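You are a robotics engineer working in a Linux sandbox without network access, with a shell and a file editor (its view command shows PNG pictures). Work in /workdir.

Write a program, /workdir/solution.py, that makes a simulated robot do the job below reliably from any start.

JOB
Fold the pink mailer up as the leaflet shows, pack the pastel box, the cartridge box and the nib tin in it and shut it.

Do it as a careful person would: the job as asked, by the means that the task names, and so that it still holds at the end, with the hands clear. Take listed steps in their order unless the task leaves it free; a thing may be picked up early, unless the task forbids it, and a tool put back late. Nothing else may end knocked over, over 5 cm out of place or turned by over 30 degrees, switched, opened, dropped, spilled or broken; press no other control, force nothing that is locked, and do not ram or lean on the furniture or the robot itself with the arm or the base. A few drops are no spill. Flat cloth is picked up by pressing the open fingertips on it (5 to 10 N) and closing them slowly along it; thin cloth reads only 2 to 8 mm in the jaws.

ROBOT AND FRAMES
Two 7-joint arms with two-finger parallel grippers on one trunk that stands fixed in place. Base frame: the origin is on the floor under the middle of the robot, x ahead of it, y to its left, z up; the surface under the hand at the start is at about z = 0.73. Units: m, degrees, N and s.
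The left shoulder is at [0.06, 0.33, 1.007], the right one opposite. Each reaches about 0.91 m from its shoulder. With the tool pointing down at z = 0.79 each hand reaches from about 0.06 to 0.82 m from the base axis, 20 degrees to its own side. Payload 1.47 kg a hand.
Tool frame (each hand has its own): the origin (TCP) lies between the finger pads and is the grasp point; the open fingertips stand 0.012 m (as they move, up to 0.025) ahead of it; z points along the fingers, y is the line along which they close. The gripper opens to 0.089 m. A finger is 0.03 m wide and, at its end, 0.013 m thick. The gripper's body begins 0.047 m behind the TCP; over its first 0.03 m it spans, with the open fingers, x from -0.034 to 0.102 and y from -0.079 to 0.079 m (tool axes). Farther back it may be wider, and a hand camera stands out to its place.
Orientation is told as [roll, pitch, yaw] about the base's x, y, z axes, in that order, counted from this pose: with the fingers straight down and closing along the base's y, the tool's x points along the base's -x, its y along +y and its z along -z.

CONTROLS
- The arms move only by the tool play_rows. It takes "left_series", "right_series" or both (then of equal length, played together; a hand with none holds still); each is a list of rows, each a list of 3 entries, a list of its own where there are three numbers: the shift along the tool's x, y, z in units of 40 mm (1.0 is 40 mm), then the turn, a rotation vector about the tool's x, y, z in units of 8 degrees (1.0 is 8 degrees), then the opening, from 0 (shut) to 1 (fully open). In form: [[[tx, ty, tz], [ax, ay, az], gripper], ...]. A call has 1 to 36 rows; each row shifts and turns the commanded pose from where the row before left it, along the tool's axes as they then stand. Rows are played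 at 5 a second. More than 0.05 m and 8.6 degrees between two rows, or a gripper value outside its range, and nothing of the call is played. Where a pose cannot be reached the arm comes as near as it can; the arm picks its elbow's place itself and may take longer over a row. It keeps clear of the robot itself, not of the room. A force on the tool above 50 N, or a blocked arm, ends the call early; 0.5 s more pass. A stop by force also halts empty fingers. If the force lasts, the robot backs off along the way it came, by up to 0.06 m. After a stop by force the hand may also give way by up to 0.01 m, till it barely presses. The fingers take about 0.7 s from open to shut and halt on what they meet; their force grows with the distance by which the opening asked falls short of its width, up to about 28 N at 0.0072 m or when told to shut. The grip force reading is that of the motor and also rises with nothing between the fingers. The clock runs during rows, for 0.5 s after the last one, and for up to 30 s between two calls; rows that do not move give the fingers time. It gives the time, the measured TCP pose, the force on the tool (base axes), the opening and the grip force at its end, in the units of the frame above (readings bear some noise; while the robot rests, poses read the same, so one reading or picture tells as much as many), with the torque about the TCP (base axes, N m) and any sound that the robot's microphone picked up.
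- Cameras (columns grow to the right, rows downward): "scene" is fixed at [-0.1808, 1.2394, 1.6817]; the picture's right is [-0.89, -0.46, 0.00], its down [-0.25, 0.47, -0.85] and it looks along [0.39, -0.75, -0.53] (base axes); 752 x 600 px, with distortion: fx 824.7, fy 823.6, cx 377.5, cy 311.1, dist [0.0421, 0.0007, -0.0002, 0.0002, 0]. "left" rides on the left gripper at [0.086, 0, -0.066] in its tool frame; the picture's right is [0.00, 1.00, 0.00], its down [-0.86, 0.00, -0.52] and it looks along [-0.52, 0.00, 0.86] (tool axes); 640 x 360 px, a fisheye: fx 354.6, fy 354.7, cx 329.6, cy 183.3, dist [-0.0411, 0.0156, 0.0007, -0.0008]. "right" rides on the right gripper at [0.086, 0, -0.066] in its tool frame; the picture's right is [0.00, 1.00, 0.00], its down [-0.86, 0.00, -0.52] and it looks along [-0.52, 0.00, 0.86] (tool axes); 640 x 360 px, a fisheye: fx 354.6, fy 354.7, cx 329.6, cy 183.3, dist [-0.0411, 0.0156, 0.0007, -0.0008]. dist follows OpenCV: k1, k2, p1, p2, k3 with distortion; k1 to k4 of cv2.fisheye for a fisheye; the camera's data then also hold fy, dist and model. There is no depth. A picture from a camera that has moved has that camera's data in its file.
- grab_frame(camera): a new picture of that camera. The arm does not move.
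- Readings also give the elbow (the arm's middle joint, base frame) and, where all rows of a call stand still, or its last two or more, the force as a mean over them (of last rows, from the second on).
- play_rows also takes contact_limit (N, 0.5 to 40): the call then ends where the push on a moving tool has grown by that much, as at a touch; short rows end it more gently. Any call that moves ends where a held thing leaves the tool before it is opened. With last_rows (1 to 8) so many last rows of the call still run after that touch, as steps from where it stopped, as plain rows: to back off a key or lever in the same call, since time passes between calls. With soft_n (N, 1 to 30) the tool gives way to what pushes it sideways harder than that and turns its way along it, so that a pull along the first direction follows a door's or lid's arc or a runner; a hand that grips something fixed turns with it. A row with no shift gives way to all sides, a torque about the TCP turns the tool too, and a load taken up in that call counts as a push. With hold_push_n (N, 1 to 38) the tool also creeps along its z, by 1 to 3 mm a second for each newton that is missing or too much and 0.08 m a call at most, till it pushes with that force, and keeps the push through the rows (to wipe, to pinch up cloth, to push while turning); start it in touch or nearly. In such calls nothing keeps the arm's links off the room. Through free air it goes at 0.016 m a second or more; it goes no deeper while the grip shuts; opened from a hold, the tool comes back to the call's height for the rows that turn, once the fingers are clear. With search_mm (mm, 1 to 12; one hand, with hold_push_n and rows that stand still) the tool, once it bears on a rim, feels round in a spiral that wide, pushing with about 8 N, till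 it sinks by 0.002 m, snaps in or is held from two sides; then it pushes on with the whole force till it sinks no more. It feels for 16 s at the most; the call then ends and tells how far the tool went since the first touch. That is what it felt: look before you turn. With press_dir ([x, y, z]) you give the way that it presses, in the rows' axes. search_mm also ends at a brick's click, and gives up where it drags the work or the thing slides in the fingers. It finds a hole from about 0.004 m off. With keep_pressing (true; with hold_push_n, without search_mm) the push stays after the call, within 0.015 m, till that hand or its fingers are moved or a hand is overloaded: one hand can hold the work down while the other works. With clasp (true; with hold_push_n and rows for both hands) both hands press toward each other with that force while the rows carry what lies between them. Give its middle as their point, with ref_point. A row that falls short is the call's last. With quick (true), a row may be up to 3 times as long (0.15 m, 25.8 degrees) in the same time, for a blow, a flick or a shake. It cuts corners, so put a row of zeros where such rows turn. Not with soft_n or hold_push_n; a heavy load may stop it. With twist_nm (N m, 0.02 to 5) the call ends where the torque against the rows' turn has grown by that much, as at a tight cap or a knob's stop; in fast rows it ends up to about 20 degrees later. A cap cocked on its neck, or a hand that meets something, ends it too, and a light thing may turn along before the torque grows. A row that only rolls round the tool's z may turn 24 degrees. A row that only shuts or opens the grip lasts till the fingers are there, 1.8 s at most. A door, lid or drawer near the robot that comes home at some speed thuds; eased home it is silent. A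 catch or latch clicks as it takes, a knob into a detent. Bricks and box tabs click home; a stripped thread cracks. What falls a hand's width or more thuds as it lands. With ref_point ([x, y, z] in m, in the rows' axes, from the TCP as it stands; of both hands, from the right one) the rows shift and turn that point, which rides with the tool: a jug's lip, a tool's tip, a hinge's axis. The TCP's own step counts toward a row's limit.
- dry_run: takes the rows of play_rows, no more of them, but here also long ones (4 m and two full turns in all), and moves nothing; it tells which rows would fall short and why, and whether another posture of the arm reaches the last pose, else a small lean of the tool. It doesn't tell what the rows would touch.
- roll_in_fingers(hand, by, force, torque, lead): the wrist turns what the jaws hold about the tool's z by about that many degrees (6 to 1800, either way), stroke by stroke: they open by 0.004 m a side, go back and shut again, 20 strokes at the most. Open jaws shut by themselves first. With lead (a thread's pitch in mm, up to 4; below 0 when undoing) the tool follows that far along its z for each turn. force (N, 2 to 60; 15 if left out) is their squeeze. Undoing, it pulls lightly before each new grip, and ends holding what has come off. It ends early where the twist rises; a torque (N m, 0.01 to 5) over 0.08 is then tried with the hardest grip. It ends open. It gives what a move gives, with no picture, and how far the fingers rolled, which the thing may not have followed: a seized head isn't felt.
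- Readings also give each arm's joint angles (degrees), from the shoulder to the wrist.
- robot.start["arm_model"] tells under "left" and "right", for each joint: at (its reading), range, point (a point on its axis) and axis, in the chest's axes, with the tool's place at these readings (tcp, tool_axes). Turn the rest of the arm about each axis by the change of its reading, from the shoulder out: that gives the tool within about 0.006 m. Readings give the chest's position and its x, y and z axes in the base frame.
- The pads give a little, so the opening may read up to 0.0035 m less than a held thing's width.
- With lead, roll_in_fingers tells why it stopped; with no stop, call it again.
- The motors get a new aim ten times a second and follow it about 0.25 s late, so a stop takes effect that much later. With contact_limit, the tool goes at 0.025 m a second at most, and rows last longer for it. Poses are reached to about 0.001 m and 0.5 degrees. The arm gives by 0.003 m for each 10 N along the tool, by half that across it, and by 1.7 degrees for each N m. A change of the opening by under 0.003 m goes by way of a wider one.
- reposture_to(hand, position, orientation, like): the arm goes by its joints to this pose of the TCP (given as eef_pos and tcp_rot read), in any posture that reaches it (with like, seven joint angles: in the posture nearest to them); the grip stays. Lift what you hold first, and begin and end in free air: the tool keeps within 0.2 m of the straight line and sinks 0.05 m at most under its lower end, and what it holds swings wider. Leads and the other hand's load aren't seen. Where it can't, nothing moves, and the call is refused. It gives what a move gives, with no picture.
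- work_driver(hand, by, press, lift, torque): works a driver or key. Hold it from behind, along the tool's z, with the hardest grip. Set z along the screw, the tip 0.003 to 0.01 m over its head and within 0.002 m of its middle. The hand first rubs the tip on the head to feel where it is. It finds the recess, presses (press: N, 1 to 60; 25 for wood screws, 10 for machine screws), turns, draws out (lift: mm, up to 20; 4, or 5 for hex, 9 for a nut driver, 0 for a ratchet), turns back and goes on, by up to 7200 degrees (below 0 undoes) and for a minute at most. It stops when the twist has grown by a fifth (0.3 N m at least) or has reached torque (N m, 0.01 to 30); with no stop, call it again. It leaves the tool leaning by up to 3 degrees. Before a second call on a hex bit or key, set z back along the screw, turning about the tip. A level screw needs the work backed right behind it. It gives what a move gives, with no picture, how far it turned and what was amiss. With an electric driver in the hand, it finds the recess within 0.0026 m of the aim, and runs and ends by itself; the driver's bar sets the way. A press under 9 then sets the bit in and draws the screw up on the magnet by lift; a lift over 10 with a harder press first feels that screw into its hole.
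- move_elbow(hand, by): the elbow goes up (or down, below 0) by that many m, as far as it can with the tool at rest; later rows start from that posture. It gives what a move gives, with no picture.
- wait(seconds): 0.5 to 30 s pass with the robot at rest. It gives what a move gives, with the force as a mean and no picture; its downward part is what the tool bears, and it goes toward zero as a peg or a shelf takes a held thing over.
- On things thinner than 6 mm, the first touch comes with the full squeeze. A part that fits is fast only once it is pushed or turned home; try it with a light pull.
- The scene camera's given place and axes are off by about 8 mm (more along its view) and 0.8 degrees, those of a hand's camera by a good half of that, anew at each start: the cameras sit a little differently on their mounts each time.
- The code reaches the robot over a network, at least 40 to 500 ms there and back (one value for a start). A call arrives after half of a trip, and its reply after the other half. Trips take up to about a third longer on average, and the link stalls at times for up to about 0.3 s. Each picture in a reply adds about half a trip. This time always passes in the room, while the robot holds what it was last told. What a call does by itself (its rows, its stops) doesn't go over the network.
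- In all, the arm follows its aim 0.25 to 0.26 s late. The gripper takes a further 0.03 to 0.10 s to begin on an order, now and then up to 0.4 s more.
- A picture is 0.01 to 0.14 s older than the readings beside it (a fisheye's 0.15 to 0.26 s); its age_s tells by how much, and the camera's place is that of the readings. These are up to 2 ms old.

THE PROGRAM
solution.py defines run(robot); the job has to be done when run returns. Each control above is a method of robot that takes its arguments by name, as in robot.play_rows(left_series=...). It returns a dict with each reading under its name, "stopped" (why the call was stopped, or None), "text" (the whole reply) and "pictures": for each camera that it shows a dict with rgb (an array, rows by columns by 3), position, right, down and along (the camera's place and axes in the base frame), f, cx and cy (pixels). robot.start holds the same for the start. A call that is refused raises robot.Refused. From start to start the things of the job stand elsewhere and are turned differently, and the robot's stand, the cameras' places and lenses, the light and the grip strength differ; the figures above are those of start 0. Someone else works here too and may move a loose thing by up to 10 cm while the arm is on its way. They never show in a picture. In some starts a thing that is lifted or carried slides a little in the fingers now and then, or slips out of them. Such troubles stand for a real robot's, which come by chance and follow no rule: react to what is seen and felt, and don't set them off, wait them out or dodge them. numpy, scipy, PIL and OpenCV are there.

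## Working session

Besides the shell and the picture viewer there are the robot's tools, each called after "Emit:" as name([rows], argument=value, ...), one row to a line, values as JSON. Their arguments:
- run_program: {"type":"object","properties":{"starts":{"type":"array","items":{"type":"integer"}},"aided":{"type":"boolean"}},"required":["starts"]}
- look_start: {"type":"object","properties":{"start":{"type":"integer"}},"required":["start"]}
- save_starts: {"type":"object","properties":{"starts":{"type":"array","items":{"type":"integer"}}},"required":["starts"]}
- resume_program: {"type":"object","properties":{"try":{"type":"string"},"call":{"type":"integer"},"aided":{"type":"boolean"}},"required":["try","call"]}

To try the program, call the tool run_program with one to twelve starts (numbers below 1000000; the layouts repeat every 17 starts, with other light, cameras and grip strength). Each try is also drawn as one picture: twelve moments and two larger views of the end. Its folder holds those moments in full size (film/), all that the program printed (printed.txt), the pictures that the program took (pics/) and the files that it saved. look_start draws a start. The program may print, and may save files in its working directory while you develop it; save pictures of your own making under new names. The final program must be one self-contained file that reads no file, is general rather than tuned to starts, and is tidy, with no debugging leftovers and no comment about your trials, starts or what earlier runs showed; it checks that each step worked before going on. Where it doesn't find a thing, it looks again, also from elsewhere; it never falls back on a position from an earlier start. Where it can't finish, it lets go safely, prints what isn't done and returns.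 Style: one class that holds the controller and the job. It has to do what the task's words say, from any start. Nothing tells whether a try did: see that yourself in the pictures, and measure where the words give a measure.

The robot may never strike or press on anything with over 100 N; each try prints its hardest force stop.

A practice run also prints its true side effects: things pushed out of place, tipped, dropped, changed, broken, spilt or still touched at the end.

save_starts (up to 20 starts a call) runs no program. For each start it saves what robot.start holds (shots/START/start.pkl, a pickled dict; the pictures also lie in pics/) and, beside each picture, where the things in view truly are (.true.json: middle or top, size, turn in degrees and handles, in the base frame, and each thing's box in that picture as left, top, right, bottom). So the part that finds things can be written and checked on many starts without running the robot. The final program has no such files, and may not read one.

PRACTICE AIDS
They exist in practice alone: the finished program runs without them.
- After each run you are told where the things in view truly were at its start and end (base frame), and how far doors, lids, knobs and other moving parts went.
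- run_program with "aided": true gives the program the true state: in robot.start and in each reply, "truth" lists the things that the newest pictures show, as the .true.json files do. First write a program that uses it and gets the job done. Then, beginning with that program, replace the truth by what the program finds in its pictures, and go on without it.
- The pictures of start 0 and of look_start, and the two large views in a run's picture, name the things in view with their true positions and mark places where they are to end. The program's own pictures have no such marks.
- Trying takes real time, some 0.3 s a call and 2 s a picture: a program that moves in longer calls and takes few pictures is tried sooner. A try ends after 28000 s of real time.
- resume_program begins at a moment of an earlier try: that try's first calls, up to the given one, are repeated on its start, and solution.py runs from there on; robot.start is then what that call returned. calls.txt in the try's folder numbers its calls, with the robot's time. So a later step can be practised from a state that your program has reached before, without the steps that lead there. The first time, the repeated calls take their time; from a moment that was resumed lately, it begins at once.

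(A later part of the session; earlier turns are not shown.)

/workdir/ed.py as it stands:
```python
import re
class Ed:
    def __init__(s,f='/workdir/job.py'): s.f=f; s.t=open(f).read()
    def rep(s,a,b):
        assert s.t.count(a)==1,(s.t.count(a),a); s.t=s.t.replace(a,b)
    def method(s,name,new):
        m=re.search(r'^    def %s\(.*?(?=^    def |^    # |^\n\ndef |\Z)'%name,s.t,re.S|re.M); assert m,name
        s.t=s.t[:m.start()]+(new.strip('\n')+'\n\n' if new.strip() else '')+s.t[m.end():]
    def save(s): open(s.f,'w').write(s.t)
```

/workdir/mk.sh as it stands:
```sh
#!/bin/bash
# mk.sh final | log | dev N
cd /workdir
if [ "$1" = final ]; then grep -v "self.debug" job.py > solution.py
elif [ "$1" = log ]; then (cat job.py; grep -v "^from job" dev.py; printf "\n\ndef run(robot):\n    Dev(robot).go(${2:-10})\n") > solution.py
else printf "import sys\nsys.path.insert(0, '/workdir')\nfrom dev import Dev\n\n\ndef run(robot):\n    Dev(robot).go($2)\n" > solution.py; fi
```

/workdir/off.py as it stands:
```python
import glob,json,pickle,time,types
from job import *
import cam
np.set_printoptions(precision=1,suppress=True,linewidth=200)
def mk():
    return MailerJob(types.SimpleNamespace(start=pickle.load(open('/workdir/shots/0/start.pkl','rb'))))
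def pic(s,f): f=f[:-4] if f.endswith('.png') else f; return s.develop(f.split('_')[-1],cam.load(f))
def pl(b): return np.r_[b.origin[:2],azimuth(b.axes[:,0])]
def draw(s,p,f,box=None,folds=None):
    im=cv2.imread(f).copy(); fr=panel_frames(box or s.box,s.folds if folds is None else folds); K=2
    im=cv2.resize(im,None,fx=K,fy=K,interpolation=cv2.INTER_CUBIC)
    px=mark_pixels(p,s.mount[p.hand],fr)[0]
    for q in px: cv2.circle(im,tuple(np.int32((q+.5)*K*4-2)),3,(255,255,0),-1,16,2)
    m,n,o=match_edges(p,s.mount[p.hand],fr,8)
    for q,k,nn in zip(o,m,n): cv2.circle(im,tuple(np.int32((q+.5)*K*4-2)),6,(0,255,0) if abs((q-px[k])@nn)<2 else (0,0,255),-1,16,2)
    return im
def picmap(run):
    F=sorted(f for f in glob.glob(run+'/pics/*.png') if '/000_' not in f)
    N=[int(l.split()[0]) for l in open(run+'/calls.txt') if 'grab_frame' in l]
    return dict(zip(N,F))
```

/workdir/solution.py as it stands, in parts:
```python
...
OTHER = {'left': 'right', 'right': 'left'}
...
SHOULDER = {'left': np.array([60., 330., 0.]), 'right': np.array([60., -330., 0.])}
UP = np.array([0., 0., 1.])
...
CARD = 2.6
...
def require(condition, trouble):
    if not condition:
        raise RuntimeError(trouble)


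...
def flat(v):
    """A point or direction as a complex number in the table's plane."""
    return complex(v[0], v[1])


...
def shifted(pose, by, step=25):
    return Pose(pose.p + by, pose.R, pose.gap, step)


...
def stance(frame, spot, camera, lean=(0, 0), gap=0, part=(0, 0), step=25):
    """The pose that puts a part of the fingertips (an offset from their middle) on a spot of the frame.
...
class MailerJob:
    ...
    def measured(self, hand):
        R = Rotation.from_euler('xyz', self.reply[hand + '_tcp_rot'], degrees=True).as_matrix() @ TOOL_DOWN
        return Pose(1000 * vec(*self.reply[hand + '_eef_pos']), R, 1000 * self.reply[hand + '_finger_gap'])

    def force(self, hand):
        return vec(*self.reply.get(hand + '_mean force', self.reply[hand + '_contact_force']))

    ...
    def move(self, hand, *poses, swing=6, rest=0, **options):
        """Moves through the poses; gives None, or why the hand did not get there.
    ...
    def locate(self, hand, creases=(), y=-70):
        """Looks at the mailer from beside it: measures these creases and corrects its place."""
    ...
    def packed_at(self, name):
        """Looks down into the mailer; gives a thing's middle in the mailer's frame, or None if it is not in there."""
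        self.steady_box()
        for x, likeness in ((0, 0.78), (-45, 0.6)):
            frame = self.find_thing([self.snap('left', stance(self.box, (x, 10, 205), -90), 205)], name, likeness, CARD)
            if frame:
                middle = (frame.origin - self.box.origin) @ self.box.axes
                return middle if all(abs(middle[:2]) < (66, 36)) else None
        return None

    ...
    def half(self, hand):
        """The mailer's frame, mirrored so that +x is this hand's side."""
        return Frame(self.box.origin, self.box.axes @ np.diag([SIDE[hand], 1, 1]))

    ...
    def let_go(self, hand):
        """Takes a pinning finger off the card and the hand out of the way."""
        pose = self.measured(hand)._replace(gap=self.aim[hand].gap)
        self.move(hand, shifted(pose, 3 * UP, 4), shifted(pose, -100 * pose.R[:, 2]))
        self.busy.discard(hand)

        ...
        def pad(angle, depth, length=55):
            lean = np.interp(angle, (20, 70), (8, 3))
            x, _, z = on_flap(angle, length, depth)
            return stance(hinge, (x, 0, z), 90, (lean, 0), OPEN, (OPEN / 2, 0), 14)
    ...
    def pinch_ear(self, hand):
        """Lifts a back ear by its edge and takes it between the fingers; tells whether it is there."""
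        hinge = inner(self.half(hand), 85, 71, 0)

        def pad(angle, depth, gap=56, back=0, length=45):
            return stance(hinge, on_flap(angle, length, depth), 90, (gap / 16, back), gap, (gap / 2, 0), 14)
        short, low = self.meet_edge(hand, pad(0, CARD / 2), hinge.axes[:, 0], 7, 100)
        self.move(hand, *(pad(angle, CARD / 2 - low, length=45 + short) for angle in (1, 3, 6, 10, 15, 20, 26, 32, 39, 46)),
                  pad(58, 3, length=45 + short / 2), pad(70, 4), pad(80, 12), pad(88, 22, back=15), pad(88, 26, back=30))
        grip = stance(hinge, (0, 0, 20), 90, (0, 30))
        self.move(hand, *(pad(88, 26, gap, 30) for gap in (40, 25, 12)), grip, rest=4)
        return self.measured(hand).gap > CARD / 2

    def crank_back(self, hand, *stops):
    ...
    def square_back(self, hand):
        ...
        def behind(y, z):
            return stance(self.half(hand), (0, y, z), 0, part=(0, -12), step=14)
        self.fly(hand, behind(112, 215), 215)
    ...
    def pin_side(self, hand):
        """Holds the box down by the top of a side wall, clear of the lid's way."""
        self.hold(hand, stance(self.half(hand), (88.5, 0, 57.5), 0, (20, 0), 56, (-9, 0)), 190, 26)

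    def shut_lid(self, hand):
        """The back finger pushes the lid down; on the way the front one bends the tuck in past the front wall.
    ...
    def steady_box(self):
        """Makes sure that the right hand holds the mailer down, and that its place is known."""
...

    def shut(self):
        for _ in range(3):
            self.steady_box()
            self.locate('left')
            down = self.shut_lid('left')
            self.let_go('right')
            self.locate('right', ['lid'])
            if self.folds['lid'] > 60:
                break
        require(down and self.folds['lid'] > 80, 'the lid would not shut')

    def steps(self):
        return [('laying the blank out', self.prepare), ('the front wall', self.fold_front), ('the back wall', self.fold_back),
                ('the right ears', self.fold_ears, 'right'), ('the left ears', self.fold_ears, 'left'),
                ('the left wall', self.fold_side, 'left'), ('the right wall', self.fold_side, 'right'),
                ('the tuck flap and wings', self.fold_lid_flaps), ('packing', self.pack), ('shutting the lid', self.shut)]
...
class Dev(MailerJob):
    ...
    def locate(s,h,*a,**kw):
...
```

```bash
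cd /workdir && cat > /tmp/e2.py <<'EOF'
from ed import Ed
e=Ed()
e.rep('''                  pad(58, 3, length=45 + short / 2), pad(70, 4), pad(80, 12), pad(88, 22, back=15), pad(88, 26, back=30))
        grip = stance(hinge, (0, 0, 20), 90, (0, 30))
        self.move(hand, *(pad(88, 26, gap, 30) for gap in (40, 25, 12)), grip, rest=4)
        return self.measured(hand).gap > CARD / 2
''','''                  pad(58, 4.5, length=45 + short / 2), pad(70, 8), pad(80, 14), pad(88, 22, back=15), pad(88, 26, back=30))
        if self.force(hand)[2] > 8:
            self.move(hand, shifted(self.aim[hand], 60 * UP))
            return False
        grip = stance(hinge, (0, 0, 20), 90, (0, 30))
        self.move(hand, *(pad(88, 26, gap, 30) for gap in (40, 25, 12)), grip, rest=4)
        return CARD / 2 < self.measured(hand).gap < 2 * CARD
''')
e.rep("return stance(self.half(hand), (0, y, z), 0, part=(0, -12), step=14)","return stance(self.half(hand), (0, y, z), 0, (12, -10), part=(0, -14), step=14)")
e.method('steady_box','''    def steady_box(self, hand='left'):
        """Makes sure that the other hand holds the mailer down, and that its place is known."""
        holder = OTHER[hand]
        if holder in self.busy and self.force(holder)[2] < 12:
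            self.let_go(holder)
        if holder not in self.busy:
            self.locate(hand)
            self.pin_side(holder)
            self.locate(hand)
''')
e.method('shut','''    def shut(self):
        hand = 'left' if abs(flat(self.box.origin - SHOULDER['left'])) < 595 else 'right'
        if hand in self.busy:
            self.locate(OTHER[hand])
            self.let_go(hand)
        for _ in range(3):
            self.steady_box(hand)
            self.locate(hand)
            down = self.shut_lid(hand)
            self.let_go(OTHER[hand])
            self.locate(OTHER[hand], ['lid'])
            if self.folds['lid'] > 60:
                break
        require(down and self.folds['lid'] > 80, 'the lid would not shut')
''')
e.save()
EOF
PYTHONPATH=/workdir python3 /tmp/e2.py && ./mk.sh log && python3 -c "import ast;ast.parse(open('solution.py').read())"; grep "square_back" runs/142_start210/log.txt runs/142_start212/log.txt | cut -c1-220
```

```text
runs/142_start210/log.txt:  191 l t=490 fly:402<square_back:1111 tip=[  0.6 126.8 217.2] err=[0.5 2.9 2.2] F=[ 0.3 -0.7 -1.3] gap=0.0 q=[17, 47, 32, 52, -22, 85, 133] el=1172 oF=[ 2.7  0.2 19.7]
runs/142_start210/log.txt:  192 l t=494 square_back:1112<fold_side:1345 tip=[ -1.4  41.  180.9] err=[-1.5  2.8  0.9] F=[0.6 5.6 0.1] gap=0.0 q=[8, 30, 37, 88, -19, 68, 140] el=1240 oF=[ 1.4 -3.7 20.3]
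runs/142_start210/log.txt:  193 l t=496 square_back:1113<fold_side:1345 tip=[ -0.4  91.6 214.6] err=[-0.4 -0.4 -0.4] F=[0.3 0.5 0.4] gap=0.0 q=[13, 38, 33, 68, -20, 79, 136] el=1212 oF=[ 1.  -1.7 20.5]
runs/142_start210/log.txt:  194 l t=499 fly:402<square_back:1114 tip=[-166.7  -18.1  212.8] err=[ 3.3  1.9 -2.2] F=[-0.2 -0.3 -0.2] gap=0.0 q=[-12, -3, 36, 120, 2, 63, 114] el=1301 oF=[ 0.9 -1.1 20.9]
runs/142_start212/log.txt:  200 l t=500 fly:402<square_back:1111 tip=[  0.3 123.6 215.5] err=[ 0.2 -0.5  0.5] F=[0.  0.7 0.3] gap=0.1 q=[15, 42, 31, 62, -20, 81, 132] el=1195 oF=[ 0.7 -2.7 23. ]
runs/142_start212/log.txt:  201 l t=504 square_back:1112<fold_side:1345 tip=[ -2.2  41.  181.5] err=[-2.3  2.7  1.5] F=[ 1.   7.5 -0.7] gap=0.1 q=[8, 27, 36, 92, -17, 66, 138] el=1246 oF=[ 1.3 -6.2 22.4]
runs/142_start212/log.txt:  202 l t=506 square_back:1113<fold_side:1345 tip=[  0.7  90.9 216. ] err=[ 0.7 -1.1  1. ] F=[0.1 0.1 0.7] gap=0.1 q=[11, 36, 35, 73, -20, 78, 135] el=1221 oF=[ 1.4 -2.7 23.8]
runs/142_start212/log.txt:  203 l t=509 fly:402<square_back:1114 tip=[-169.2  -21.8  215.1] err=[ 0.8 -1.8  0.1] F=[-0.4 -0.4  0. ] gap=0.1 q=[-11, -6, 34, 122, 4, 63, 112] el=1302 oF=[-0.1 -3.4 23.1]
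```

Emit:
run_program(starts=[213,206,214,216,217,219,211])

```text
start 213: the program ran to its end; ended at 976 s after 363 calls; force stops 0; side effects: none; picture: runs/143_start213/film.png
truly, at the start (base frame, m): pink mailer middle [0.509, -0.264, 0.731], turned -62.0 degrees; pastel box middle [0.487, 0.055, 0.739], turned -98.0 degrees; pink mailer inside top [0.513, -0.262, 0.733], turned -62.0 degrees; cartridge box middle [0.724, 0.031, 0.738], turned -136.0 degrees; nib tin middle [0.567, 0.03, 0.738], turned -178.0 degrees; yellow art marker cap middle [0.428, 0.136, 0.74], turned 102.0 degrees; teal art marker cap middle [0.52, 0.139, 0.74], turned 82.0 degrees; blue art marker cap middle [0.407, 0.186, 0.74], turned 102.0 degrees; orange art marker cap middle [0.536, 0.191, 0.74], turned 89.0 degrees; red art marker cap middle [0.417, 0.247, 0.74], turned 87.0 degrees; purple art marker cap middle [0.53, 0.242, 0.74], turned 98.0 degrees; pink art marker cap middle [0.406, 0.292, 0.74], turned 103.0 degrees; pink mailer left inner wall middle [0.426, -0.108, 0.731], turned to -0.0 degrees (shut 90.0, open 0.0); green art marker cap middle [0.529, 0.296, 0.74], turned 80.0 degrees; pink mailer left wall top middle [0.44, -0.135, 0.731], turned to -0.0 degrees (shut 90.0, open 0.0); pink mailer front wall middle [0.442, -0.3, 0.731], turned to 0.0 degrees (shut 90.0, open 0.0)
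truly, at the end (base frame, m): pink mailer middle [0.496, -0.131, 0.731], turned -92.0 degrees; pink mailer lid middle [0.496, -0.131, 0.784], turned to 91.4 degrees (shut 90.0, open 0.0); pink mailer right wall top middle [0.493, -0.216, 0.787], turned to 76.7 degrees (shut 90.0, open 0.0); pink mailer front wall middle [0.446, -0.129, 0.759], turned to 87.6 degrees (shut 90.0, open 0.0); pink mailer tuck flap middle [0.449, -0.129, 0.758], turned to 88.1 degrees (shut 90.0, open 0.0); pink mailer right lid wing middle [0.495, -0.206, 0.764], turned to 94.7 degrees (shut 90.0, open 0.0); pink mailer right front ear middle [0.464, -0.215, 0.758], turned to 89.4 degrees (shut 90.0, open 0.0); pink mailer right inner wall middle [0.493, -0.212, 0.761], turned to 102.4 degrees (shut 90.0, open 0.0); pink mailer right outer wall middle [0.493, -0.219, 0.759], turned to 89.6 degrees (shut 90.0, open 0.0); pink mailer left wall top middle [0.498, -0.045, 0.787], turned to 78.7 degrees (shut 90.0, open 0.0); pink mailer back wall middle [0.544, -0.132, 0.759], turned to 91.4 degrees (shut 90.0, open 0.0); pink mailer left lid wing middle [0.499, -0.055, 0.764], turned to 94.6 degrees (shut 90.0, open 0.0); pink mailer left inner wall middle [0.498, -0.049, 0.761], turned to 100.4 degrees (shut 90.0, open 0.0); pink mailer left front ear middle [0.469, -0.045, 0.758], turned to 89.5 degrees (shut 90.0, open 0.0); pink mailer left outer wall middle [0.498, -0.042, 0.759], turned to 89.6 degrees (shut 90.0, open 0.0); yellow art marker cap middle [0.428, 0.136, 0.74], turned 102.0 degrees
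truly, parts that move: pink mailer left inner wall turns from 90 (shut) to 0 (open) degrees: -0 at the start, -0 to 122.4 on the way, 100.4 at the end; pink mailer left wall top turns from 90 (shut) to 0 (open) degrees: -0 at the start, -0.1 to 81.4 on the way, 78.7 at the end; pink mailer front wall turns from 90 (shut) to 0 (open) degrees: 0 at the start, 0 to 146.8 on the way, 87.6 at the end; pink mailer right front ear turns from 90 (shut) to 0 (open) degrees: -0 at the start, -27.9 to 170.7 on the way, 89.4 at the end; pink mailer left front ear turns from 90 (shut) to 0 (open) degrees: -0 at the start, -27.9 to 171.4 on the way, 89.5 at the end; pink mailer right outer wall turns from 90 (shut) to 0 (open) degrees: -0 at the start, -0 to 90.5 on the way, 89.6 at the end; pink mailer left outer wall turns from 90 (shut) to 0 (open) degrees: -0 at the start, -9.2 to 90.5 on the way, 89.6 at the end; pink mailer back wall turns from 90 (shut) to 0 (open) degrees: -0 at the start, -0 to 92.8 on the way, 91.4 at the end
DONE 10

start 206: the program ran to its end; ended at 920 s after 384 calls; force stops 2, the hardest at 50 N; side effects: none; picture: runs/143_start206/film.png
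truly, at the start (base frame, m): pink mailer middle [0.591, -0.082, 0.731], turned 137.0 degrees; pastel box middle [0.474, 0.207, 0.739], turned 110.0 degrees; pink mailer inside top [0.588, -0.085, 0.733], turned 137.0 degrees; cartridge box middle [0.796, 0.192, 0.738], turned 98.0 degrees; nib tin middle [0.591, 0.153, 0.738], turned 88.0 degrees; pink mailer right lid wing middle [0.416, -0.126, 0.731], turned to 0.0 degrees (shut 90.0, open 0.0); pink mailer right back ear middle [0.462, -0.064, 0.731], turned to 0.0 degrees (shut 90.0, open 0.0); pink mailer lid middle [0.487, -0.192, 0.731], turned to -0.0 degrees (shut 90.0, open 0.0); pink mailer back wall middle [0.538, -0.138, 0.731], turned to -0.0 degrees (shut 90.0, open 0.0); pink mailer tuck flap middle [0.438, -0.244, 0.731], turned to -0.0 degrees (shut 90.0, open 0.0); pink mailer right outer wall middle [0.506, -0.002, 0.731], turned to -0.0 degrees (shut 90.0, open 0.0); pink mailer right wall top middle [0.484, 0.019, 0.731], turned to -0.0 degrees (shut 90.0, open 0.0); yellow art marker cap middle [0.479, 0.285, 0.74], turned 102.0 degrees; pink mailer right inner wall middle [0.462, 0.039, 0.731], turned to -0.0 degrees (shut 90.0, open 0.0); blue art marker cap middle [0.457, 0.336, 0.74], turned 102.0 degrees; pink mailer left lid wing middle [0.557, -0.259, 0.731], turned to 0.0 degrees (shut 90.0, open 0.0)
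truly, at the end (base frame, m): pink mailer middle [0.466, -0.021, 0.731], turned -86.0 degrees; pastel box middle [0.463, -0.027, 0.742], turned 4.0 degrees; pink mailer inside top [0.47, -0.021, 0.733], turned -86.0 degrees; cartridge box middle [0.459, -0.073, 0.741], turned -176.0 degrees; nib tin middle [0.451, 0.018, 0.741], turned 4.0 degrees; pink mailer lid middle [0.466, -0.021, 0.784], turned to 91.4 degrees (shut 90.0, open 0.0); pink mailer left wall top middle [0.459, 0.064, 0.787], turned to 78.6 degrees (shut 90.0, open 0.0); pink mailer front wall middle [0.416, -0.025, 0.759], turned to 87.8 degrees (shut 90.0, open 0.0); pink mailer tuck flap middle [0.419, -0.025, 0.758], turned to 88.1 degrees (shut 90.0, open 0.0); pink mailer left lid wing middle [0.461, 0.054, 0.764], turned to 93.9 degrees (shut 90.0, open 0.0); pink mailer left front ear middle [0.431, 0.061, 0.758], turned to 89.4 degrees (shut 90.0, open 0.0); pink mailer left inner wall middle [0.46, 0.06, 0.761], turned to 100.5 degrees (shut 90.0, open 0.0); pink mailer left outer wall middle [0.459, 0.067, 0.759], turned to 89.6 degrees (shut 90.0, open 0.0); pink mailer right wall top middle [0.472, -0.106, 0.787], turned to 81.1 degrees (shut 90.0, open 0.0); pink mailer back wall middle [0.514, -0.018, 0.759], turned to 91.4 degrees (shut 90.0, open 0.0); pink mailer right lid wing middle [0.472, -0.097, 0.764], turned to 93.5 degrees (shut 90.0, open 0.0)
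truly, parts that move: pink mailer right lid wing turns from 90 (shut) to 0 (open) degrees: 0 at the start, 0 to 172 on the way, 93.5 at the end; pink mailer right back ear turns from 90 (shut) to 0 (open) degrees: 0 at the start, -38.5 to 147 on the way, 89.4 at the end; pink mailer lid turns from 90 (shut) to 0 (open) degrees: -0 at the start, -6.9 to 91.4 on the way, 91.4 at the end; pink mailer back wall turns from 90 (shut) to 0 (open) degrees: -0 at the start, -0.1 to 92.8 on the way, 91.4 at the end; pink mailer tuck flap turns from 90 (shut) to 0 (open) degrees: -0 at the start, -0 to 112 on the way, 88.1 at the end; pink mailer right outer wall turns from 90 (shut) to 0 (open) degrees: -0 at the start, -0 to 90.2 on the way, 89.6 at the end; pink mailer right wall top turns from 90 (shut) to 0 (open) degrees: -0 at the start, -0 to 84.4 on the way, 81.1 at the end; pink mailer right inner wall turns from 90 (shut) to 0 (open) degrees: -0 at the start, -0 to 110.1 on the way, 98.1 at the end
DONE 10

start 214: the program ran to its end; ended at 862 s after 366 calls; force stops 1, the hardest at 50 N; side effects: none; picture: runs/143_start214/film.png
truly, at the start (base frame, m): pink mailer middle [0.561, -0.242, 0.731], turned -81.0 degrees; pastel box middle [0.435, -0.066, 0.739], turned 110.0 degrees; pink mailer inside top [0.565, -0.241, 0.733], turned -81.0 degrees; cartridge box middle [0.487, 0.033, 0.738], turned 105.0 degrees; nib tin middle [0.597, 0.026, 0.738], turned 0.0 degrees; yellow art marker cap middle [0.478, 0.136, 0.74], turned 102.0 degrees; blue art marker cap middle [0.457, 0.186, 0.74], turned 102.0 degrees; teal art marker cap middle [0.57, 0.139, 0.74], turned 82.0 degrees; red art marker cap middle [0.467, 0.247,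 0.74], turned 87.0 degrees; orange art marker cap middle [0.586, 0.191, 0.74], turned 89.0 degrees; pink art marker cap middle [0.456, 0.292, 0.74], turned 103.0 degrees; purple art marker cap middle [0.58, 0.242, 0.74], turned 98.0 degrees; pink mailer left inner wall middle [0.533, -0.068, 0.731], turned to -0.0 degrees (shut 90.0, open 0.0); pink mailer front wall middle [0.486, -0.254, 0.731], turned to 0.0 degrees (shut 90.0, open 0.0); pink mailer left wall top middle [0.537, -0.097, 0.731], turned to -0.0 degrees (shut 90.0, open 0.0); green art marker cap middle [0.579, 0.296, 0.74], turned 80.0 degrees
truly, at the end (base frame, m): pink mailer middle [0.475, -0.131, 0.731], turned -90.0 degrees; pink mailer lid middle [0.475, -0.131, 0.784], turned to 91.4 degrees (shut 90.0, open 0.0); pink mailer right wall top middle [0.475, -0.217, 0.787], turned to 79.1 degrees (shut 90.0, open 0.0); pink mailer front wall middle [0.425, -0.132, 0.759], turned to 86.9 degrees (shut 90.0, open 0.0); pink mailer tuck flap middle [0.429, -0.132, 0.758], turned to 88.1 degrees (shut 90.0, open 0.0); pink mailer right lid wing middle [0.476, -0.207, 0.764], turned to 93.5 degrees (shut 90.0, open 0.0); pink mailer right front ear middle [0.446, -0.217, 0.759], turned to 89.4 degrees (shut 90.0, open 0.0); pink mailer right inner wall middle [0.475, -0.213, 0.761], turned to 100.0 degrees (shut 90.0, open 0.0); pink mailer right outer wall middle [0.475, -0.22, 0.759], turned to 89.6 degrees (shut 90.0, open 0.0); pink mailer left wall top middle [0.475, -0.046, 0.787], turned to 76.1 degrees (shut 90.0, open 0.0); pink mailer back wall middle [0.523, -0.131, 0.759], turned to 91.4 degrees (shut 90.0, open 0.0); pink mailer left lid wing middle [0.476, -0.056, 0.764], turned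 to 93.6 degrees (shut 90.0, open 0.0); pink mailer left inner wall middle [0.475, -0.05, 0.761], turned to 102.9 degrees (shut 90.0, open 0.0); pink mailer left front ear middle [0.446, -0.046, 0.759], turned to 89.4 degrees (shut 90.0, open 0.0); pink mailer left outer wall middle [0.475, -0.043, 0.759], turned to 89.7 degrees (shut 90.0, open 0.0); yellow art marker cap middle [0.478, 0.136, 0.74], turned 102.0 degrees
truly, parts that move: pink mailer left inner wall turns from 90 (shut) to 0 (open) degrees: -0 at the start, -0 to 123.3 on the way, 102.9 at the end; pink mailer front wall turns from 90 (shut) to 0 (open) degrees: 0 at the start, -0.1 to 146.8 on the way, 86.9 at the end; pink mailer left wall top turns from 90 (shut) to 0 (open) degrees: -0 at the start, -0.4 to 80.3 on the way, 76.1 at the end; pink mailer right front ear turns from 90 (shut) to 0 (open) degrees: -0 at the start, -27.9 to 171.8 on the way, 89.4 at the end; pink mailer left front ear turns from 90 (shut) to 0 (open) degrees: -0 at the start, -27.9 to 171.5 on the way, 89.4 at the end; pink mailer right outer wall turns from 90 (shut) to 0 (open) degrees: -0 at the start, -0 to 90.5 on the way, 89.6 at the end; pink mailer right wall top turns from 90 (shut) to 0 (open) degrees: -0 at the start, -0 to 82.7 on the way, 79.1 at the end; pink mailer left outer wall turns from 90 (shut) to 0 (open) degrees: -0 at the start, -12.7 to 90.6 on the way, 89.7 at the end
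DONE 10

start 216: the program ran to its end; ended at 913 s after 358 calls; force stops 0; side effects: none; picture: runs/143_start216/film.png
truly, at the start (base frame, m): pink mailer middle [0.452, -0.256, 0.731], turned -102.0 degrees; pastel box middle [0.571, 0.018, 0.739], turned -85.0 degrees; pink mailer inside top [0.456, -0.257, 0.733], turned -102.0 degrees; cartridge box middle [0.664, -0.066, 0.738], turned 124.0 degrees; nib tin middle [0.645, 0.115, 0.738], turned -45.0 degrees; pink mailer right back ear middle [0.503, -0.375, 0.731], turned to 0.0 degrees (shut 90.0, open 0.0); pink mailer right outer wall middle [0.427, -0.369, 0.731], turned to -0.0 degrees (shut 90.0, open 0.0); pink mailer right wall top middle [0.421, -0.399, 0.731], turned to -0.0 degrees (shut 90.0, open 0.0); pink mailer right lid wing middle [0.58, -0.383, 0.731], turned to 0.0 degrees (shut 90.0, open 0.0); pink mailer right inner wall middle [0.414, -0.429, 0.731], turned to -0.0 degrees (shut 90.0, open 0.0); pink mailer back wall middle [0.527, -0.272, 0.731], turned to -0.0 degrees (shut 90.0, open 0.0); pink mailer right front ear middle [0.356, -0.344, 0.731], turned to -0.0 degrees (shut 90.0, open 0.0); pink mailer lid middle [0.6, -0.288, 0.731], turned to -0.0 degrees (shut 90.0, open 0.0); yellow art marker cap middle [0.428, 0.136, 0.74], turned 102.0 degrees; teal art marker cap middle [0.52, 0.139, 0.74], turned 82.0 degrees; pink mailer front wall middle [0.377, -0.24, 0.731], turned to 0.0 degrees (shut 90.0, open 0.0)
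truly, at the end (base frame, m): pink mailer middle [0.49, -0.135, 0.731], turned -92.0 degrees; pink mailer lid middle [0.49, -0.135, 0.784], turned to 91.4 degrees (shut 90.0, open 0.0); pink mailer right wall top middle [0.487, -0.22, 0.787], turned to 79.6 degrees (shut 90.0, open 0.0); pink mailer front wall middle [0.44, -0.133, 0.759], turned to 87.7 degrees (shut 90.0, open 0.0); pink mailer tuck flap middle [0.443, -0.133, 0.758], turned to 88.1 degrees (shut 90.0, open 0.0); pink mailer right lid wing middle [0.488, -0.21, 0.764], turned to 94.7 degrees (shut 90.0, open 0.0); pink mailer right front ear middle [0.458, -0.219, 0.758], turned to 89.4 degrees (shut 90.0, open 0.0); pink mailer right inner wall middle [0.487, -0.216, 0.761], turned to 99.5 degrees (shut 90.0, open 0.0); pink mailer right outer wall middle [0.487, -0.223, 0.759], turned to 89.6 degrees (shut 90.0, open 0.0); pink mailer left wall top middle [0.492, -0.05, 0.787], turned to 80.7 degrees (shut 90.0, open 0.0); pink mailer back wall middle [0.538, -0.136, 0.759], turned to 91.4 degrees (shut 90.0, open 0.0); pink mailer left lid wing middle [0.493, -0.059, 0.764], turned to 94.2 degrees (shut 90.0, open 0.0); pink mailer left inner wall middle [0.492, -0.054, 0.761], turned to 98.5 degrees (shut 90.0, open 0.0); pink mailer left front ear middle [0.464, -0.049, 0.758], turned to 89.6 degrees (shut 90.0, open 0.0); pink mailer left outer wall middle [0.493, -0.046, 0.759], turned to 89.6 degrees (shut 90.0, open 0.0); yellow art marker cap middle [0.428, 0.136, 0.74], turned 102.0 degrees
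truly, parts that move: pink mailer right back ear turns from 90 (shut) to 0 (open) degrees: 0 at the start, -38.7 to 145.4 on the way, 89.4 at the end; pink mailer right outer wall turns from 90 (shut) to 0 (open) degrees: -0 at the start, -0 to 90.5 on the way, 89.6 at the end; pink mailer right wall top turns from 90 (shut) to 0 (open) degrees: -0 at the start, -0 to 83.4 on the way, 79.6 at the end; pink mailer right lid wing turns from 90 (shut) to 0 (open) degrees: 0 at the start, 0 to 172 on the way, 94.7 at the end; pink mailer right inner wall turns from 90 (shut) to 0 (open) degrees: -0 at the start, -0 to 123.3 on the way, 99.5 at the end; pink mailer back wall turns from 90 (shut) to 0 (open) degrees: -0 at the start, -0 to 92.8 on the way, 91.4 at the end; pink mailer right front ear turns from 90 (shut) to 0 (open) degrees: -0 at the start, -28.5 to 171.4 on the way, 89.4 at the end; pink mailer lid turns from 90 (shut) to 0 (open) degrees: -0 at the start, -4.7 to 91.4 on the way, 91.4 at the end
DONE 10

start 217: the program ran to its end; ended at 689 s after 302 calls; force stops 0; side effects: none; picture: runs/143_start217/film.png
truly, at the start (base frame, m): pink mailer middle [0.56, -0.286, 0.731], turned -166.0 degrees; pastel box middle [0.414, -0.02, 0.739], turned -45.0 degrees; pink mailer inside top [0.561, -0.289, 0.733], turned -166.0 degrees; cartridge box middle [0.725, 0.021, 0.738], turned -134.0 degrees; nib tin middle [0.526, 0.037, 0.738], turned -84.0 degrees; pink mailer right wall top middle [0.418, -0.321, 0.731], turned to -0.0 degrees (shut 90.0, open 0.0); pink mailer right inner wall middle [0.389, -0.328, 0.731], turned to -0.0 degrees (shut 90.0, open 0.0); pink mailer right outer wall middle [0.448, -0.313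, 0.731], turned to -0.0 degrees (shut 90.0, open 0.0); pink mailer right front ear middle [0.439, -0.238, 0.731], turned to -0.0 degrees (shut 90.0, open 0.0); yellow art marker cap middle [0.428, 0.186, 0.74], turned 102.0 degrees; teal art marker cap middle [0.52, 0.189, 0.74], turned 82.0 degrees; pink mailer right back ear middle [0.475, -0.384, 0.731], turned to 0.0 degrees (shut 90.0, open 0.0); blue art marker cap middle [0.407, 0.236, 0.74], turned 102.0 degrees; pink mailer front wall middle [0.542, -0.212, 0.731], turned to 0.0 degrees (shut 90.0, open 0.0); orange art marker cap middle [0.536, 0.241, 0.74], turned 89.0 degrees; pink mailer back wall middle [0.579, -0.36, 0.731], turned to -0.0 degrees (shut 90.0, open 0.0)
truly, at the end (base frame, m): pink mailer middle [0.483, -0.235, 0.731], turned -91.0 degrees; pastel box middle [0.422, 0.059, 0.739], turned -90.0 degrees; pink mailer inside top [0.487, -0.235, 0.733], turned -91.0 degrees; cartridge box middle [0.666, 0.055, 0.738], turned 91.0 degrees; nib tin middle [0.579, 0.116, 0.738], turned 90.0 degrees; pink mailer left wall top middle [0.485, -0.15, 0.787], turned to 76.0 degrees (shut 90.0, open 0.0); pink mailer left lid wing middle [0.549, -0.14, 0.833], turned to 0.2 degrees (shut 90.0, open 0.0); pink mailer left inner wall middle [0.485, -0.154, 0.761], turned to 103.1 degrees (shut 90.0, open 0.0); pink mailer left front ear middle [0.452, -0.15, 0.761], turned to 89.5 degrees (shut 90.0, open 0.0); pink mailer left outer wall middle [0.485, -0.147, 0.759], turned to 89.6 degrees (shut 90.0, open 0.0); pink mailer lid middle [0.547, -0.237, 0.833], turned to 0.6 degrees (shut 90.0, open 0.0); pink mailer left back ear middle [0.517, -0.151, 0.76], turned to 89.3 degrees (shut 90.0,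 open 0.0); pink mailer tuck flap middle [0.557, -0.237, 0.903], turned to 0.1 degrees (shut 90.0, open 0.0); pink mailer front wall middle [0.43, -0.234, 0.758], turned to 80.4 degrees (shut 90.0, open 0.0); pink mailer back wall middle [0.536, -0.236, 0.759], turned to 81.4 degrees (shut 90.0, open 0.0); pink mailer right front ear middle [0.449, -0.319, 0.761], turned to 91.9 degrees (shut 90.0, open 0.0)
truly, parts that move: pink mailer right wall top turns from 90 (shut) to 0 (open) degrees: -0 at the start, -0.1 to 0.5 on the way, -0.1 at the end; pink mailer right inner wall turns from 90 (shut) to 0 (open) degrees: -0 at the start, -0 to 0.3 on the way, 0.1 at the end; pink mailer right outer wall turns from 90 (shut) to 0 (open) degrees: -0 at the start, -0 to 3.4 on the way, 0 at the end; pink mailer right front ear turns from 90 (shut) to 0 (open) degrees: -0 at the start, -27.9 to 171.8 on the way, 91.9 at the end; pink mailer right back ear turns from 90 (shut) to 0 (open) degrees: 0 at the start, -39.5 to 146.2 on the way, 85.2 at the end; pink mailer front wall turns from 90 (shut) to 0 (open) degrees: 0 at the start, -0.1 to 146.8 on the way, 80.4 at the end; pink mailer back wall turns from 90 (shut) to 0 (open) degrees: -0 at the start, -0 to 88.5 on the way, 81.4 at the end; pink mailer right lid wing turns from 90 (shut) to 0 (open) degrees: 0 at the start, 0 to 0.4 on the way, 0.3 at the end
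FAILED the right wall RuntimeError('the right outer wall would not stay folded')

start 219: the program ran to its end; ended at 887 s after 375 calls; force stops 0; side effects: none; picture: runs/143_start219/film.png
truly, at the start (base frame, m): pink mailer middle [0.474, -0.134, 0.731], turned -18.0 degrees; pastel box middle [0.407, 0.253, 0.739], turned 125.0 degrees; pink mailer inside top [0.475, -0.13, 0.733], turned -18.0 degrees; cartridge box middle [0.408, 0.164, 0.738], turned -15.0 degrees; nib tin middle [0.527, 0.145, 0.738], turned -148.0 degrees; pink mailer tuck flap middle [0.542, 0.078, 0.731], turned to -0.0 degrees (shut 90.0, open 0.0); yellow art marker cap middle [0.429, 0.335, 0.74], turned 102.0 degrees; teal art marker cap middle [0.52, 0.339, 0.74], turned 82.0 degrees; pink mailer left lid wing middle [0.428, 0.04, 0.731], turned to 0.0 degrees (shut 90.0, open 0.0); pink mailer back wall middle [0.497, -0.061, 0.731], turned to -0.0 degrees (shut 90.0, open 0.0); pink mailer left outer wall middle [0.363, -0.098, 0.731], turned to -0.0 degrees (shut 90.0, open 0.0); pink mailer front wall middle [0.451, -0.207, 0.731], turned to 0.0 degrees (shut 90.0, open 0.0); pink mailer lid middle [0.52, 0.01, 0.731], turned to -0.0 degrees (shut 90.0, open 0.0); pink mailer left back ear middle [0.396, -0.03, 0.731], turned to 0.0 degrees (shut 90.0, open 0.0); pink mailer left front ear middle [0.35, -0.173, 0.731], turned to -0.0 degrees (shut 90.0, open 0.0); blue art marker cap middle [0.407, 0.386, 0.74], turned 102.0 degrees
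truly, at the end (base frame, m): pink mailer middle [0.489, -0.022, 0.731], turned -89.0 degrees; pastel box middle [0.488, -0.025, 0.742], turned 1.0 degrees; pink mailer inside top [0.493, -0.022, 0.733], turned -89.0 degrees; cartridge box middle [0.482, -0.071, 0.741], turned 0.0 degrees; nib tin middle [0.476, 0.021, 0.741], turned -180.0 degrees; pink mailer lid middle [0.49, -0.022, 0.784], turned to 91.4 degrees (shut 90.0, open 0.0); pink mailer left wall top middle [0.487, 0.063, 0.787], turned to 78.5 degrees (shut 90.0, open 0.0); pink mailer front wall middle [0.44, -0.024, 0.759], turned to 89.1 degrees (shut 90.0, open 0.0); pink mailer tuck flap middle [0.443, -0.024, 0.758], turned to 88.1 degrees (shut 90.0, open 0.0); pink mailer left lid wing middle [0.489, 0.053, 0.764], turned to 93.6 degrees (shut 90.0, open 0.0); pink mailer left inner wall middle [0.487, 0.059, 0.761], turned to 100.6 degrees (shut 90.0, open 0.0); pink mailer left front ear middle [0.459, 0.062, 0.758], turned to 89.4 degrees (shut 90.0, open 0.0); pink mailer left outer wall middle [0.487, 0.066, 0.759], turned to 89.6 degrees (shut 90.0, open 0.0); pink mailer right wall top middle [0.491, -0.108, 0.787], turned to 81.2 degrees (shut 90.0, open 0.0); pink mailer back wall middle [0.538, -0.021, 0.759], turned to 91.3 degrees (shut 90.0, open 0.0); pink mailer right lid wing middle [0.492, -0.098, 0.764], turned to 93.6 degrees (shut 90.0, open 0.0)
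truly, parts that move: pink mailer tuck flap turns from 90 (shut) to 0 (open) degrees: -0 at the start, -0 to 111.7 on the way, 88.1 at the end; pink mailer left lid wing turns from 90 (shut) to 0 (open) degrees: 0 at the start, -0.1 to 172 on the way, 93.6 at the end; pink mailer back wall turns from 90 (shut) to 0 (open) degrees: -0 at the start, -0.1 to 92.8 on the way, 91.3 at the end; pink mailer left outer wall turns from 90 (shut) to 0 (open) degrees: -0 at the start, -14.2 to 90.5 on the way, 89.6 at the end; pink mailer front wall turns from 90 (shut) to 0 (open) degrees: 0 at the start, 0 to 146.7 on the way, 89.1 at the end; pink mailer lid turns from 90 (shut) to 0 (open) degrees: -0 at the start, -5.9 to 91.4 on the way, 91.4 at the end; pink mailer left back ear turns from 90 (shut) to 0 (open) degrees: 0 at the start, -39.4 to 144.7 on the way, 89.4 at the end; pink mailer left front ear turns from 90 (shut) to 0 (open) degrees: -0 at the start, -27.9 to 171.8 on the way, 89.4 at the end
DONE 10

start 211: the program ran to its end; ended at 922 s after 375 calls; force stops 0; side effects: none; picture: runs/143_start211/film.png
truly, at the start (base frame, m): pink mailer middle [0.437, -0.103, 0.731], turned 153.0 degrees; pastel box middle [0.569, 0.239, 0.739], turned -79.0 degrees; pink mailer inside top [0.435, -0.107, 0.733], turned 153.0 degrees; cartridge box middle [0.627, 0.059, 0.738], turned 164.0 degrees; nib tin middle [0.417, 0.169, 0.738], turned -126.0 degrees; pink mailer left back ear middle [0.498, -0.218, 0.731], turned to 0.0 degrees (shut 90.0, open 0.0); pink mailer left inner wall middle [0.595, -0.182, 0.731], turned to -0.0 degrees (shut 90.0, open 0.0); pink mailer left wall top middle [0.568, -0.169, 0.731], turned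 to -0.0 degrees (shut 90.0, open 0.0); pink mailer left outer wall middle [0.541, -0.155, 0.731], turned to -0.0 degrees (shut 90.0, open 0.0); pink mailer left lid wing middle [0.456, -0.282, 0.731], turned to 0.0 degrees (shut 90.0, open 0.0); pink mailer left front ear middle [0.565, -0.083, 0.731], turned to -0.0 degrees (shut 90.0, open 0.0); yellow art marker cap middle [0.378, 0.286, 0.74], turned 102.0 degrees; pink mailer back wall middle [0.403, -0.172, 0.731], turned to -0.0 degrees (shut 90.0, open 0.0); teal art marker cap middle [0.47, 0.289, 0.74], turned 82.0 degrees; pink mailer lid middle [0.369, -0.239, 0.731], turned to -0.0 degrees (shut 90.0, open 0.0); blue art marker cap middle [0.357, 0.336, 0.74], turned 102.0 degrees
truly, at the end (base frame, m): pink mailer middle [0.492, -0.021, 0.731], turned -91.0 degrees; pastel box middle [0.491, -0.021, 0.742], turned 179.0 degrees; pink mailer inside top [0.496, -0.021, 0.733], turned -91.0 degrees; cartridge box middle [0.484, -0.067, 0.741], turned 179.0 degrees; nib tin middle [0.481, 0.024, 0.741], turned -1.0 degrees; pink mailer lid middle [0.492, -0.021, 0.784], turned to 91.4 degrees (shut 90.0, open 0.0); pink mailer left wall top middle [0.493, 0.065, 0.787], turned to 79.5 degrees (shut 90.0, open 0.0); pink mailer front wall middle [0.443, -0.02, 0.759], turned to 89.1 degrees (shut 90.0, open 0.0); pink mailer tuck flap middle [0.446, -0.02, 0.758], turned to 88.1 degrees (shut 90.0, open 0.0); pink mailer left lid wing middle [0.494, 0.055, 0.764], turned to 93.5 degrees (shut 90.0, open 0.0); pink mailer left inner wall middle [0.493, 0.061, 0.761], turned to 99.6 degrees (shut 90.0, open 0.0); pink mailer left front ear middle [0.465, 0.065, 0.758], turned to 89.4 degrees (shut 90.0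, open 0.0); pink mailer left outer wall middle [0.493, 0.068, 0.759], turned to 89.6 degrees (shut 90.0, open 0.0); pink mailer right wall top middle [0.491, -0.106, 0.787], turned to 80.3 degrees (shut 90.0, open 0.0); pink mailer back wall middle [0.54, -0.021, 0.759], turned to 91.4 degrees (shut 90.0, open 0.0); pink mailer right lid wing middle [0.492, -0.096, 0.764], turned to 93.9 degrees (shut 90.0, open 0.0)
truly, parts that move: pink mailer left back ear turns from 90 (shut) to 0 (open) degrees: 0 at the start, -37.5 to 145.8 on the way, 89.4 at the end; pink mailer left inner wall turns from 90 (shut) to 0 (open) degrees: -0 at the start, -0 to 123.3 on the way, 99.6 at the end; pink mailer left wall top turns from 90 (shut) to 0 (open) degrees: -0 at the start, -0.3 to 83 on the way, 79.5 at the end; pink mailer left outer wall turns from 90 (shut) to 0 (open) degrees: -0 at the start, -13.3 to 90.5 on the way, 89.6 at the end; pink mailer left lid wing turns from 90 (shut) to 0 (open) degrees: 0 at the start, 0 to 172 on the way, 93.5 at the end; pink mailer left front ear turns from 90 (shut) to 0 (open) degrees: -0 at the start, -36.7 to 172 on the way, 89.4 at the end; pink mailer back wall turns from 90 (shut) to 0 (open) degrees: -0 at the start, -0 to 92.8 on the way, 91.4 at the end; pink mailer lid turns from 90 (shut) to 0 (open) degrees: -0 at the start, -4.9 to 91.4 on the way, 91.4 at the end
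DONE 10
```

```bash
cd /workdir; grep -H "^!" runs/143_start*/log.txt | grep -v "let_go.*left the tool" | grep -v "heard: click" | sed -e 's/runs.143_//; s/.log.txt//; s/approached as far as the arm can//; s/the commanded pose is now the measured one//' | cut -c1-200; cat t12.py; grep -v "^  " runs/143_start217/log.txt | cut -c1-150 | head -40
```

```text
start206:!  252 right raise_side:1105<fold_side:1352 stopped in row 14 (left hand): the force on the tool passed its limit at 50 N (the readings are from after the stop); 
start214:!  162 left fly:402<fold_ears:1339 stopped in row 2 (right hand): the force on the tool passed its limit at 50 N (the readings are from after the stop); 
start216:!  194 left latch_side:1162<fold_side:1353 stopped in row 5 (left hand): the held thing left the tool; 
start217:!  195 left fly:402<square_back:1114 left hand out of reach, : row 7 (row 7: the arm is stretched; short by 0.041 m and 5.0 degrees)
start217:!  196 left square_back:1115<fold_side:1348 left hand out of reach, : row 2 (row 2: the arm is stretched; short by 0.009 m and 0.0 degrees)
start217:!  Traceback (most recent call last):
start219:!  31 left pick:735<park:778 stopped in row 4 (left hand): the force on the tool changed by as much as was asked; the commanded pose now lies on the row's line, as far along as the tool got
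from off import *
import sys
def survey(run,parked=True):
    F=sorted(f for f in glob.glob(run+'/pics/*.png') if '/000_' not in f)[:6]
    s=mk(); P=[pic(s,f) for f in F]
    s.circle=lambda *a:[P[0:2],P[2:4],P[4:6]]; s.seek=lambda *a:inner(s.table,600,300,0)
    s.survey(); s.choose_site(); s.P=P
    return s
def chart(s,extra=()):
    im=np.full(MAP_SHAPE+(3,),255,np.uint8); im[s.blocked]=(90,90,90); im[footprint(s.box,OUTLINE)]=(200,170,255)
    im[MAP.real<s.edge]=(220,220,200)
    for e in extra: im[footprint(e,OUTLINE)&~ndimage.binary_erosion(footprint(e,OUTLINE))]=(0,0,255)
    return cv2.resize(im[::-1,::-1][:, 100:],None,fx=2,fy=2,interpolation=0)
if __name__=='__main__':
    ims=[]
    for run in sys.argv[1:]:
        s=survey('runs/'+run); s.things={}; s.reckon_room(); print(run,pl(s.box),s.edge,s.site,s.plan_push()); ims.append(chart(s))
    ims+=[ims[0]*0]*(len(ims)%2)
    cv2.imwrite('v/a.png',np.vstack([np.hstack(ims[k:k+2]) for k in range(0,len(ims),2)]))
SEE 14 r calibrate:601<survey:620 [ 561.  -285.5 -166. ] err None q=1.00/0.4 
THING 14 pastel box survey:622<prepare:1294 [413.4 -22.8 134.9] 0.97 None
THING 14 cartridge box survey:622<prepare:1294 [725.5  20.7  45.6] 0.95 None
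THING 14 nib tin survey:622<prepare:1294 [408.9 -29.2 138.6] 0.94 None
THING 17 cartridge box pick:728<park:778 [724.5  19.5  45.7] 0.96 None
THING 27 cartridge box park:781<clear_site:771 [664.6  55.1  90.8] 0.97 None
THING 29 pastel box pick:728<park:778 [411.1 -18.4 135.1] 0.96 None
THING 39 pastel box park:781<clear_site:771 [421.   61.8  90.3] 0.97 None
THING 41 nib tin pick:728<park:778 [525.6  39.6  95. ] 0.92 None
THING 43 nib tin pick:728<park:778 [526.4  33.8  95.6] 0.93 None
THING 50 nib tin pick:728<park:778 [504.7 -33.3  98.9] 0.93 None
THING 52 nib tin pick:728<park:778 [504.8 -32.3  98.9] 0.94 None
THING 63 nib tin park:781<clear_site:771 [578.3 118.5  90.9] 0.94 None
PUSH ('right', 17, np.float64(128.0)) [ 432.6 -251.6  -94.6]
SEE 73 r track_blank:900<place_blank:893 [ 426.5 -253.9  -95.5] err None q=0.99/0.2 
PUSH ('right', 60, np.float64(28.0)) [ 410.6 -236.9  -88.3]
SEE 80 r track_blank:900<place_blank:893 [ 409.  -237.5  -88.1] err None q=0.99/0.2 
SEE 92 r calibrate:601<prepare:1303 [ 409.6 -238.4  -87.9] err None q=1.00/0.2 
MARK after prepare [] call 93 t 185.2 wall 196
SEE 95 r fold_front:1308 [ 409.2 -237.7  -88. ] err None q=1.00/0.2 
SEE 103 r fold_front:1310 [ 408.5 -237.9  -87.7] err None q=0.99/0.2 
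SEE 113 r fold_front:1311 [ 411.  -239.1  -86.3] err None q=0.98/0.2 fw=90/ rfe=-14/ lfe=-14/
SEE 116 l fold_front:1313 [ 411.5 -239.1  -86.4] err None q=0.97/0.2 fw=90/ rfe=-14/ lfe=-14/
SEE 122 r bring_box:1289<fold_front:1314 [ 479.3 -232.2  -89.8] err None q=0.95/0.2 fw=92/ rfe=-14/ lfe=-13/
MARK after fold_front [] call 123 t 274.9 wall 299
SEE 131 r fold_back:1319 [ 479.4 -232.4  -89.8] err None q=0.97/0.2 fw=91/ rfe=-14/ lfe=-14/
!  138 left let_go:1009<fold_back:1324 stopped in row 8 (left hand): the held thing left the tool; the commanded pose is now the measured one
SEE 150 r fold_back:1331 [ 480.1 -233.1  -90. ] err None q=0.97/0.2 fw=91/ bw=89/ l=-0/ rfe=-15/ rbe=-8/ lfe=-15/ lbe=-20/
SEE 153 l fold_back:1334 [ 480.2 -233.7  -89.9] err None q=0.95/0.3 fw=91/ bw=88/ l=1/ rfe=-15/ rbe=-5/ lfe=-14/ lbe=-23/
MARK after fold_back [] call 154 t 374.4 wall 435
SEE 161 r fold_ears:1339 [ 479.2 -233.6  -89.6] err None q=0.86/0.3 fw=87/ bw=89/ l=-1/ rfe=-9/ rbe=-9/ lfe=-11/ lbe=-18/
SEE 167 r fold_ears:1340 [ 480.3 -234.2  -89.9] err None q=0.85/0.6 fw=77/ bw=80/ l=-3/ rfe=-4/ rbe=85/ lfe=-9/ lbe=-18/
SEE 172 r fold_ears:1341 [ 483.9 -234.   -88.8] err None q=0.95/0.3 fw=82/ bw=79/ l=-0/ rfe=93/ rbe=84/ lfe=-18/ lbe=-18/
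SEE 175 l fold_ears:1344 [ 481.9 -233.   -88.7] err None q=0.95/0.2 fw=77/ bw=77/ l=1/ rfe=98/ rbe=82/ lfe=0/ lbe=-22/
MARK after fold_ears ['right'] call 176 t 424.9 wall 510
SEE 182 l fold_ears:1339 [ 481.9 -232.7  -88.7] err None q=0.96/0.2 fw=77/ bw=76/ l=3/ rfe=97/ rbe=85/ lfe=0/ lbe=-22/
SEE 188 l fold_ears:1340 [ 482.2 -232.7  -88.5] err None q=0.92/0.3 fw=75/ bw=77/ l=1/ rfe=92/ rbe=85/ lfe=-2/ lbe=86/
SEE 193 l fold_ears:1341 [ 486.4 -234.   -89.5] err None q=0.94/0.3 fw=81/ bw=80/ l=-0/ rfe=93/ rbe=85/ lfe=93/ lbe=83/
MARK after fold_ears ['left'] call 194 t 468.4 wall 577
!  195 left fly:402<square_back:1114 left hand out of reach, approached as far as the arm can: row 7 (row 7: the arm is stretched; short by 0.041 m an
```

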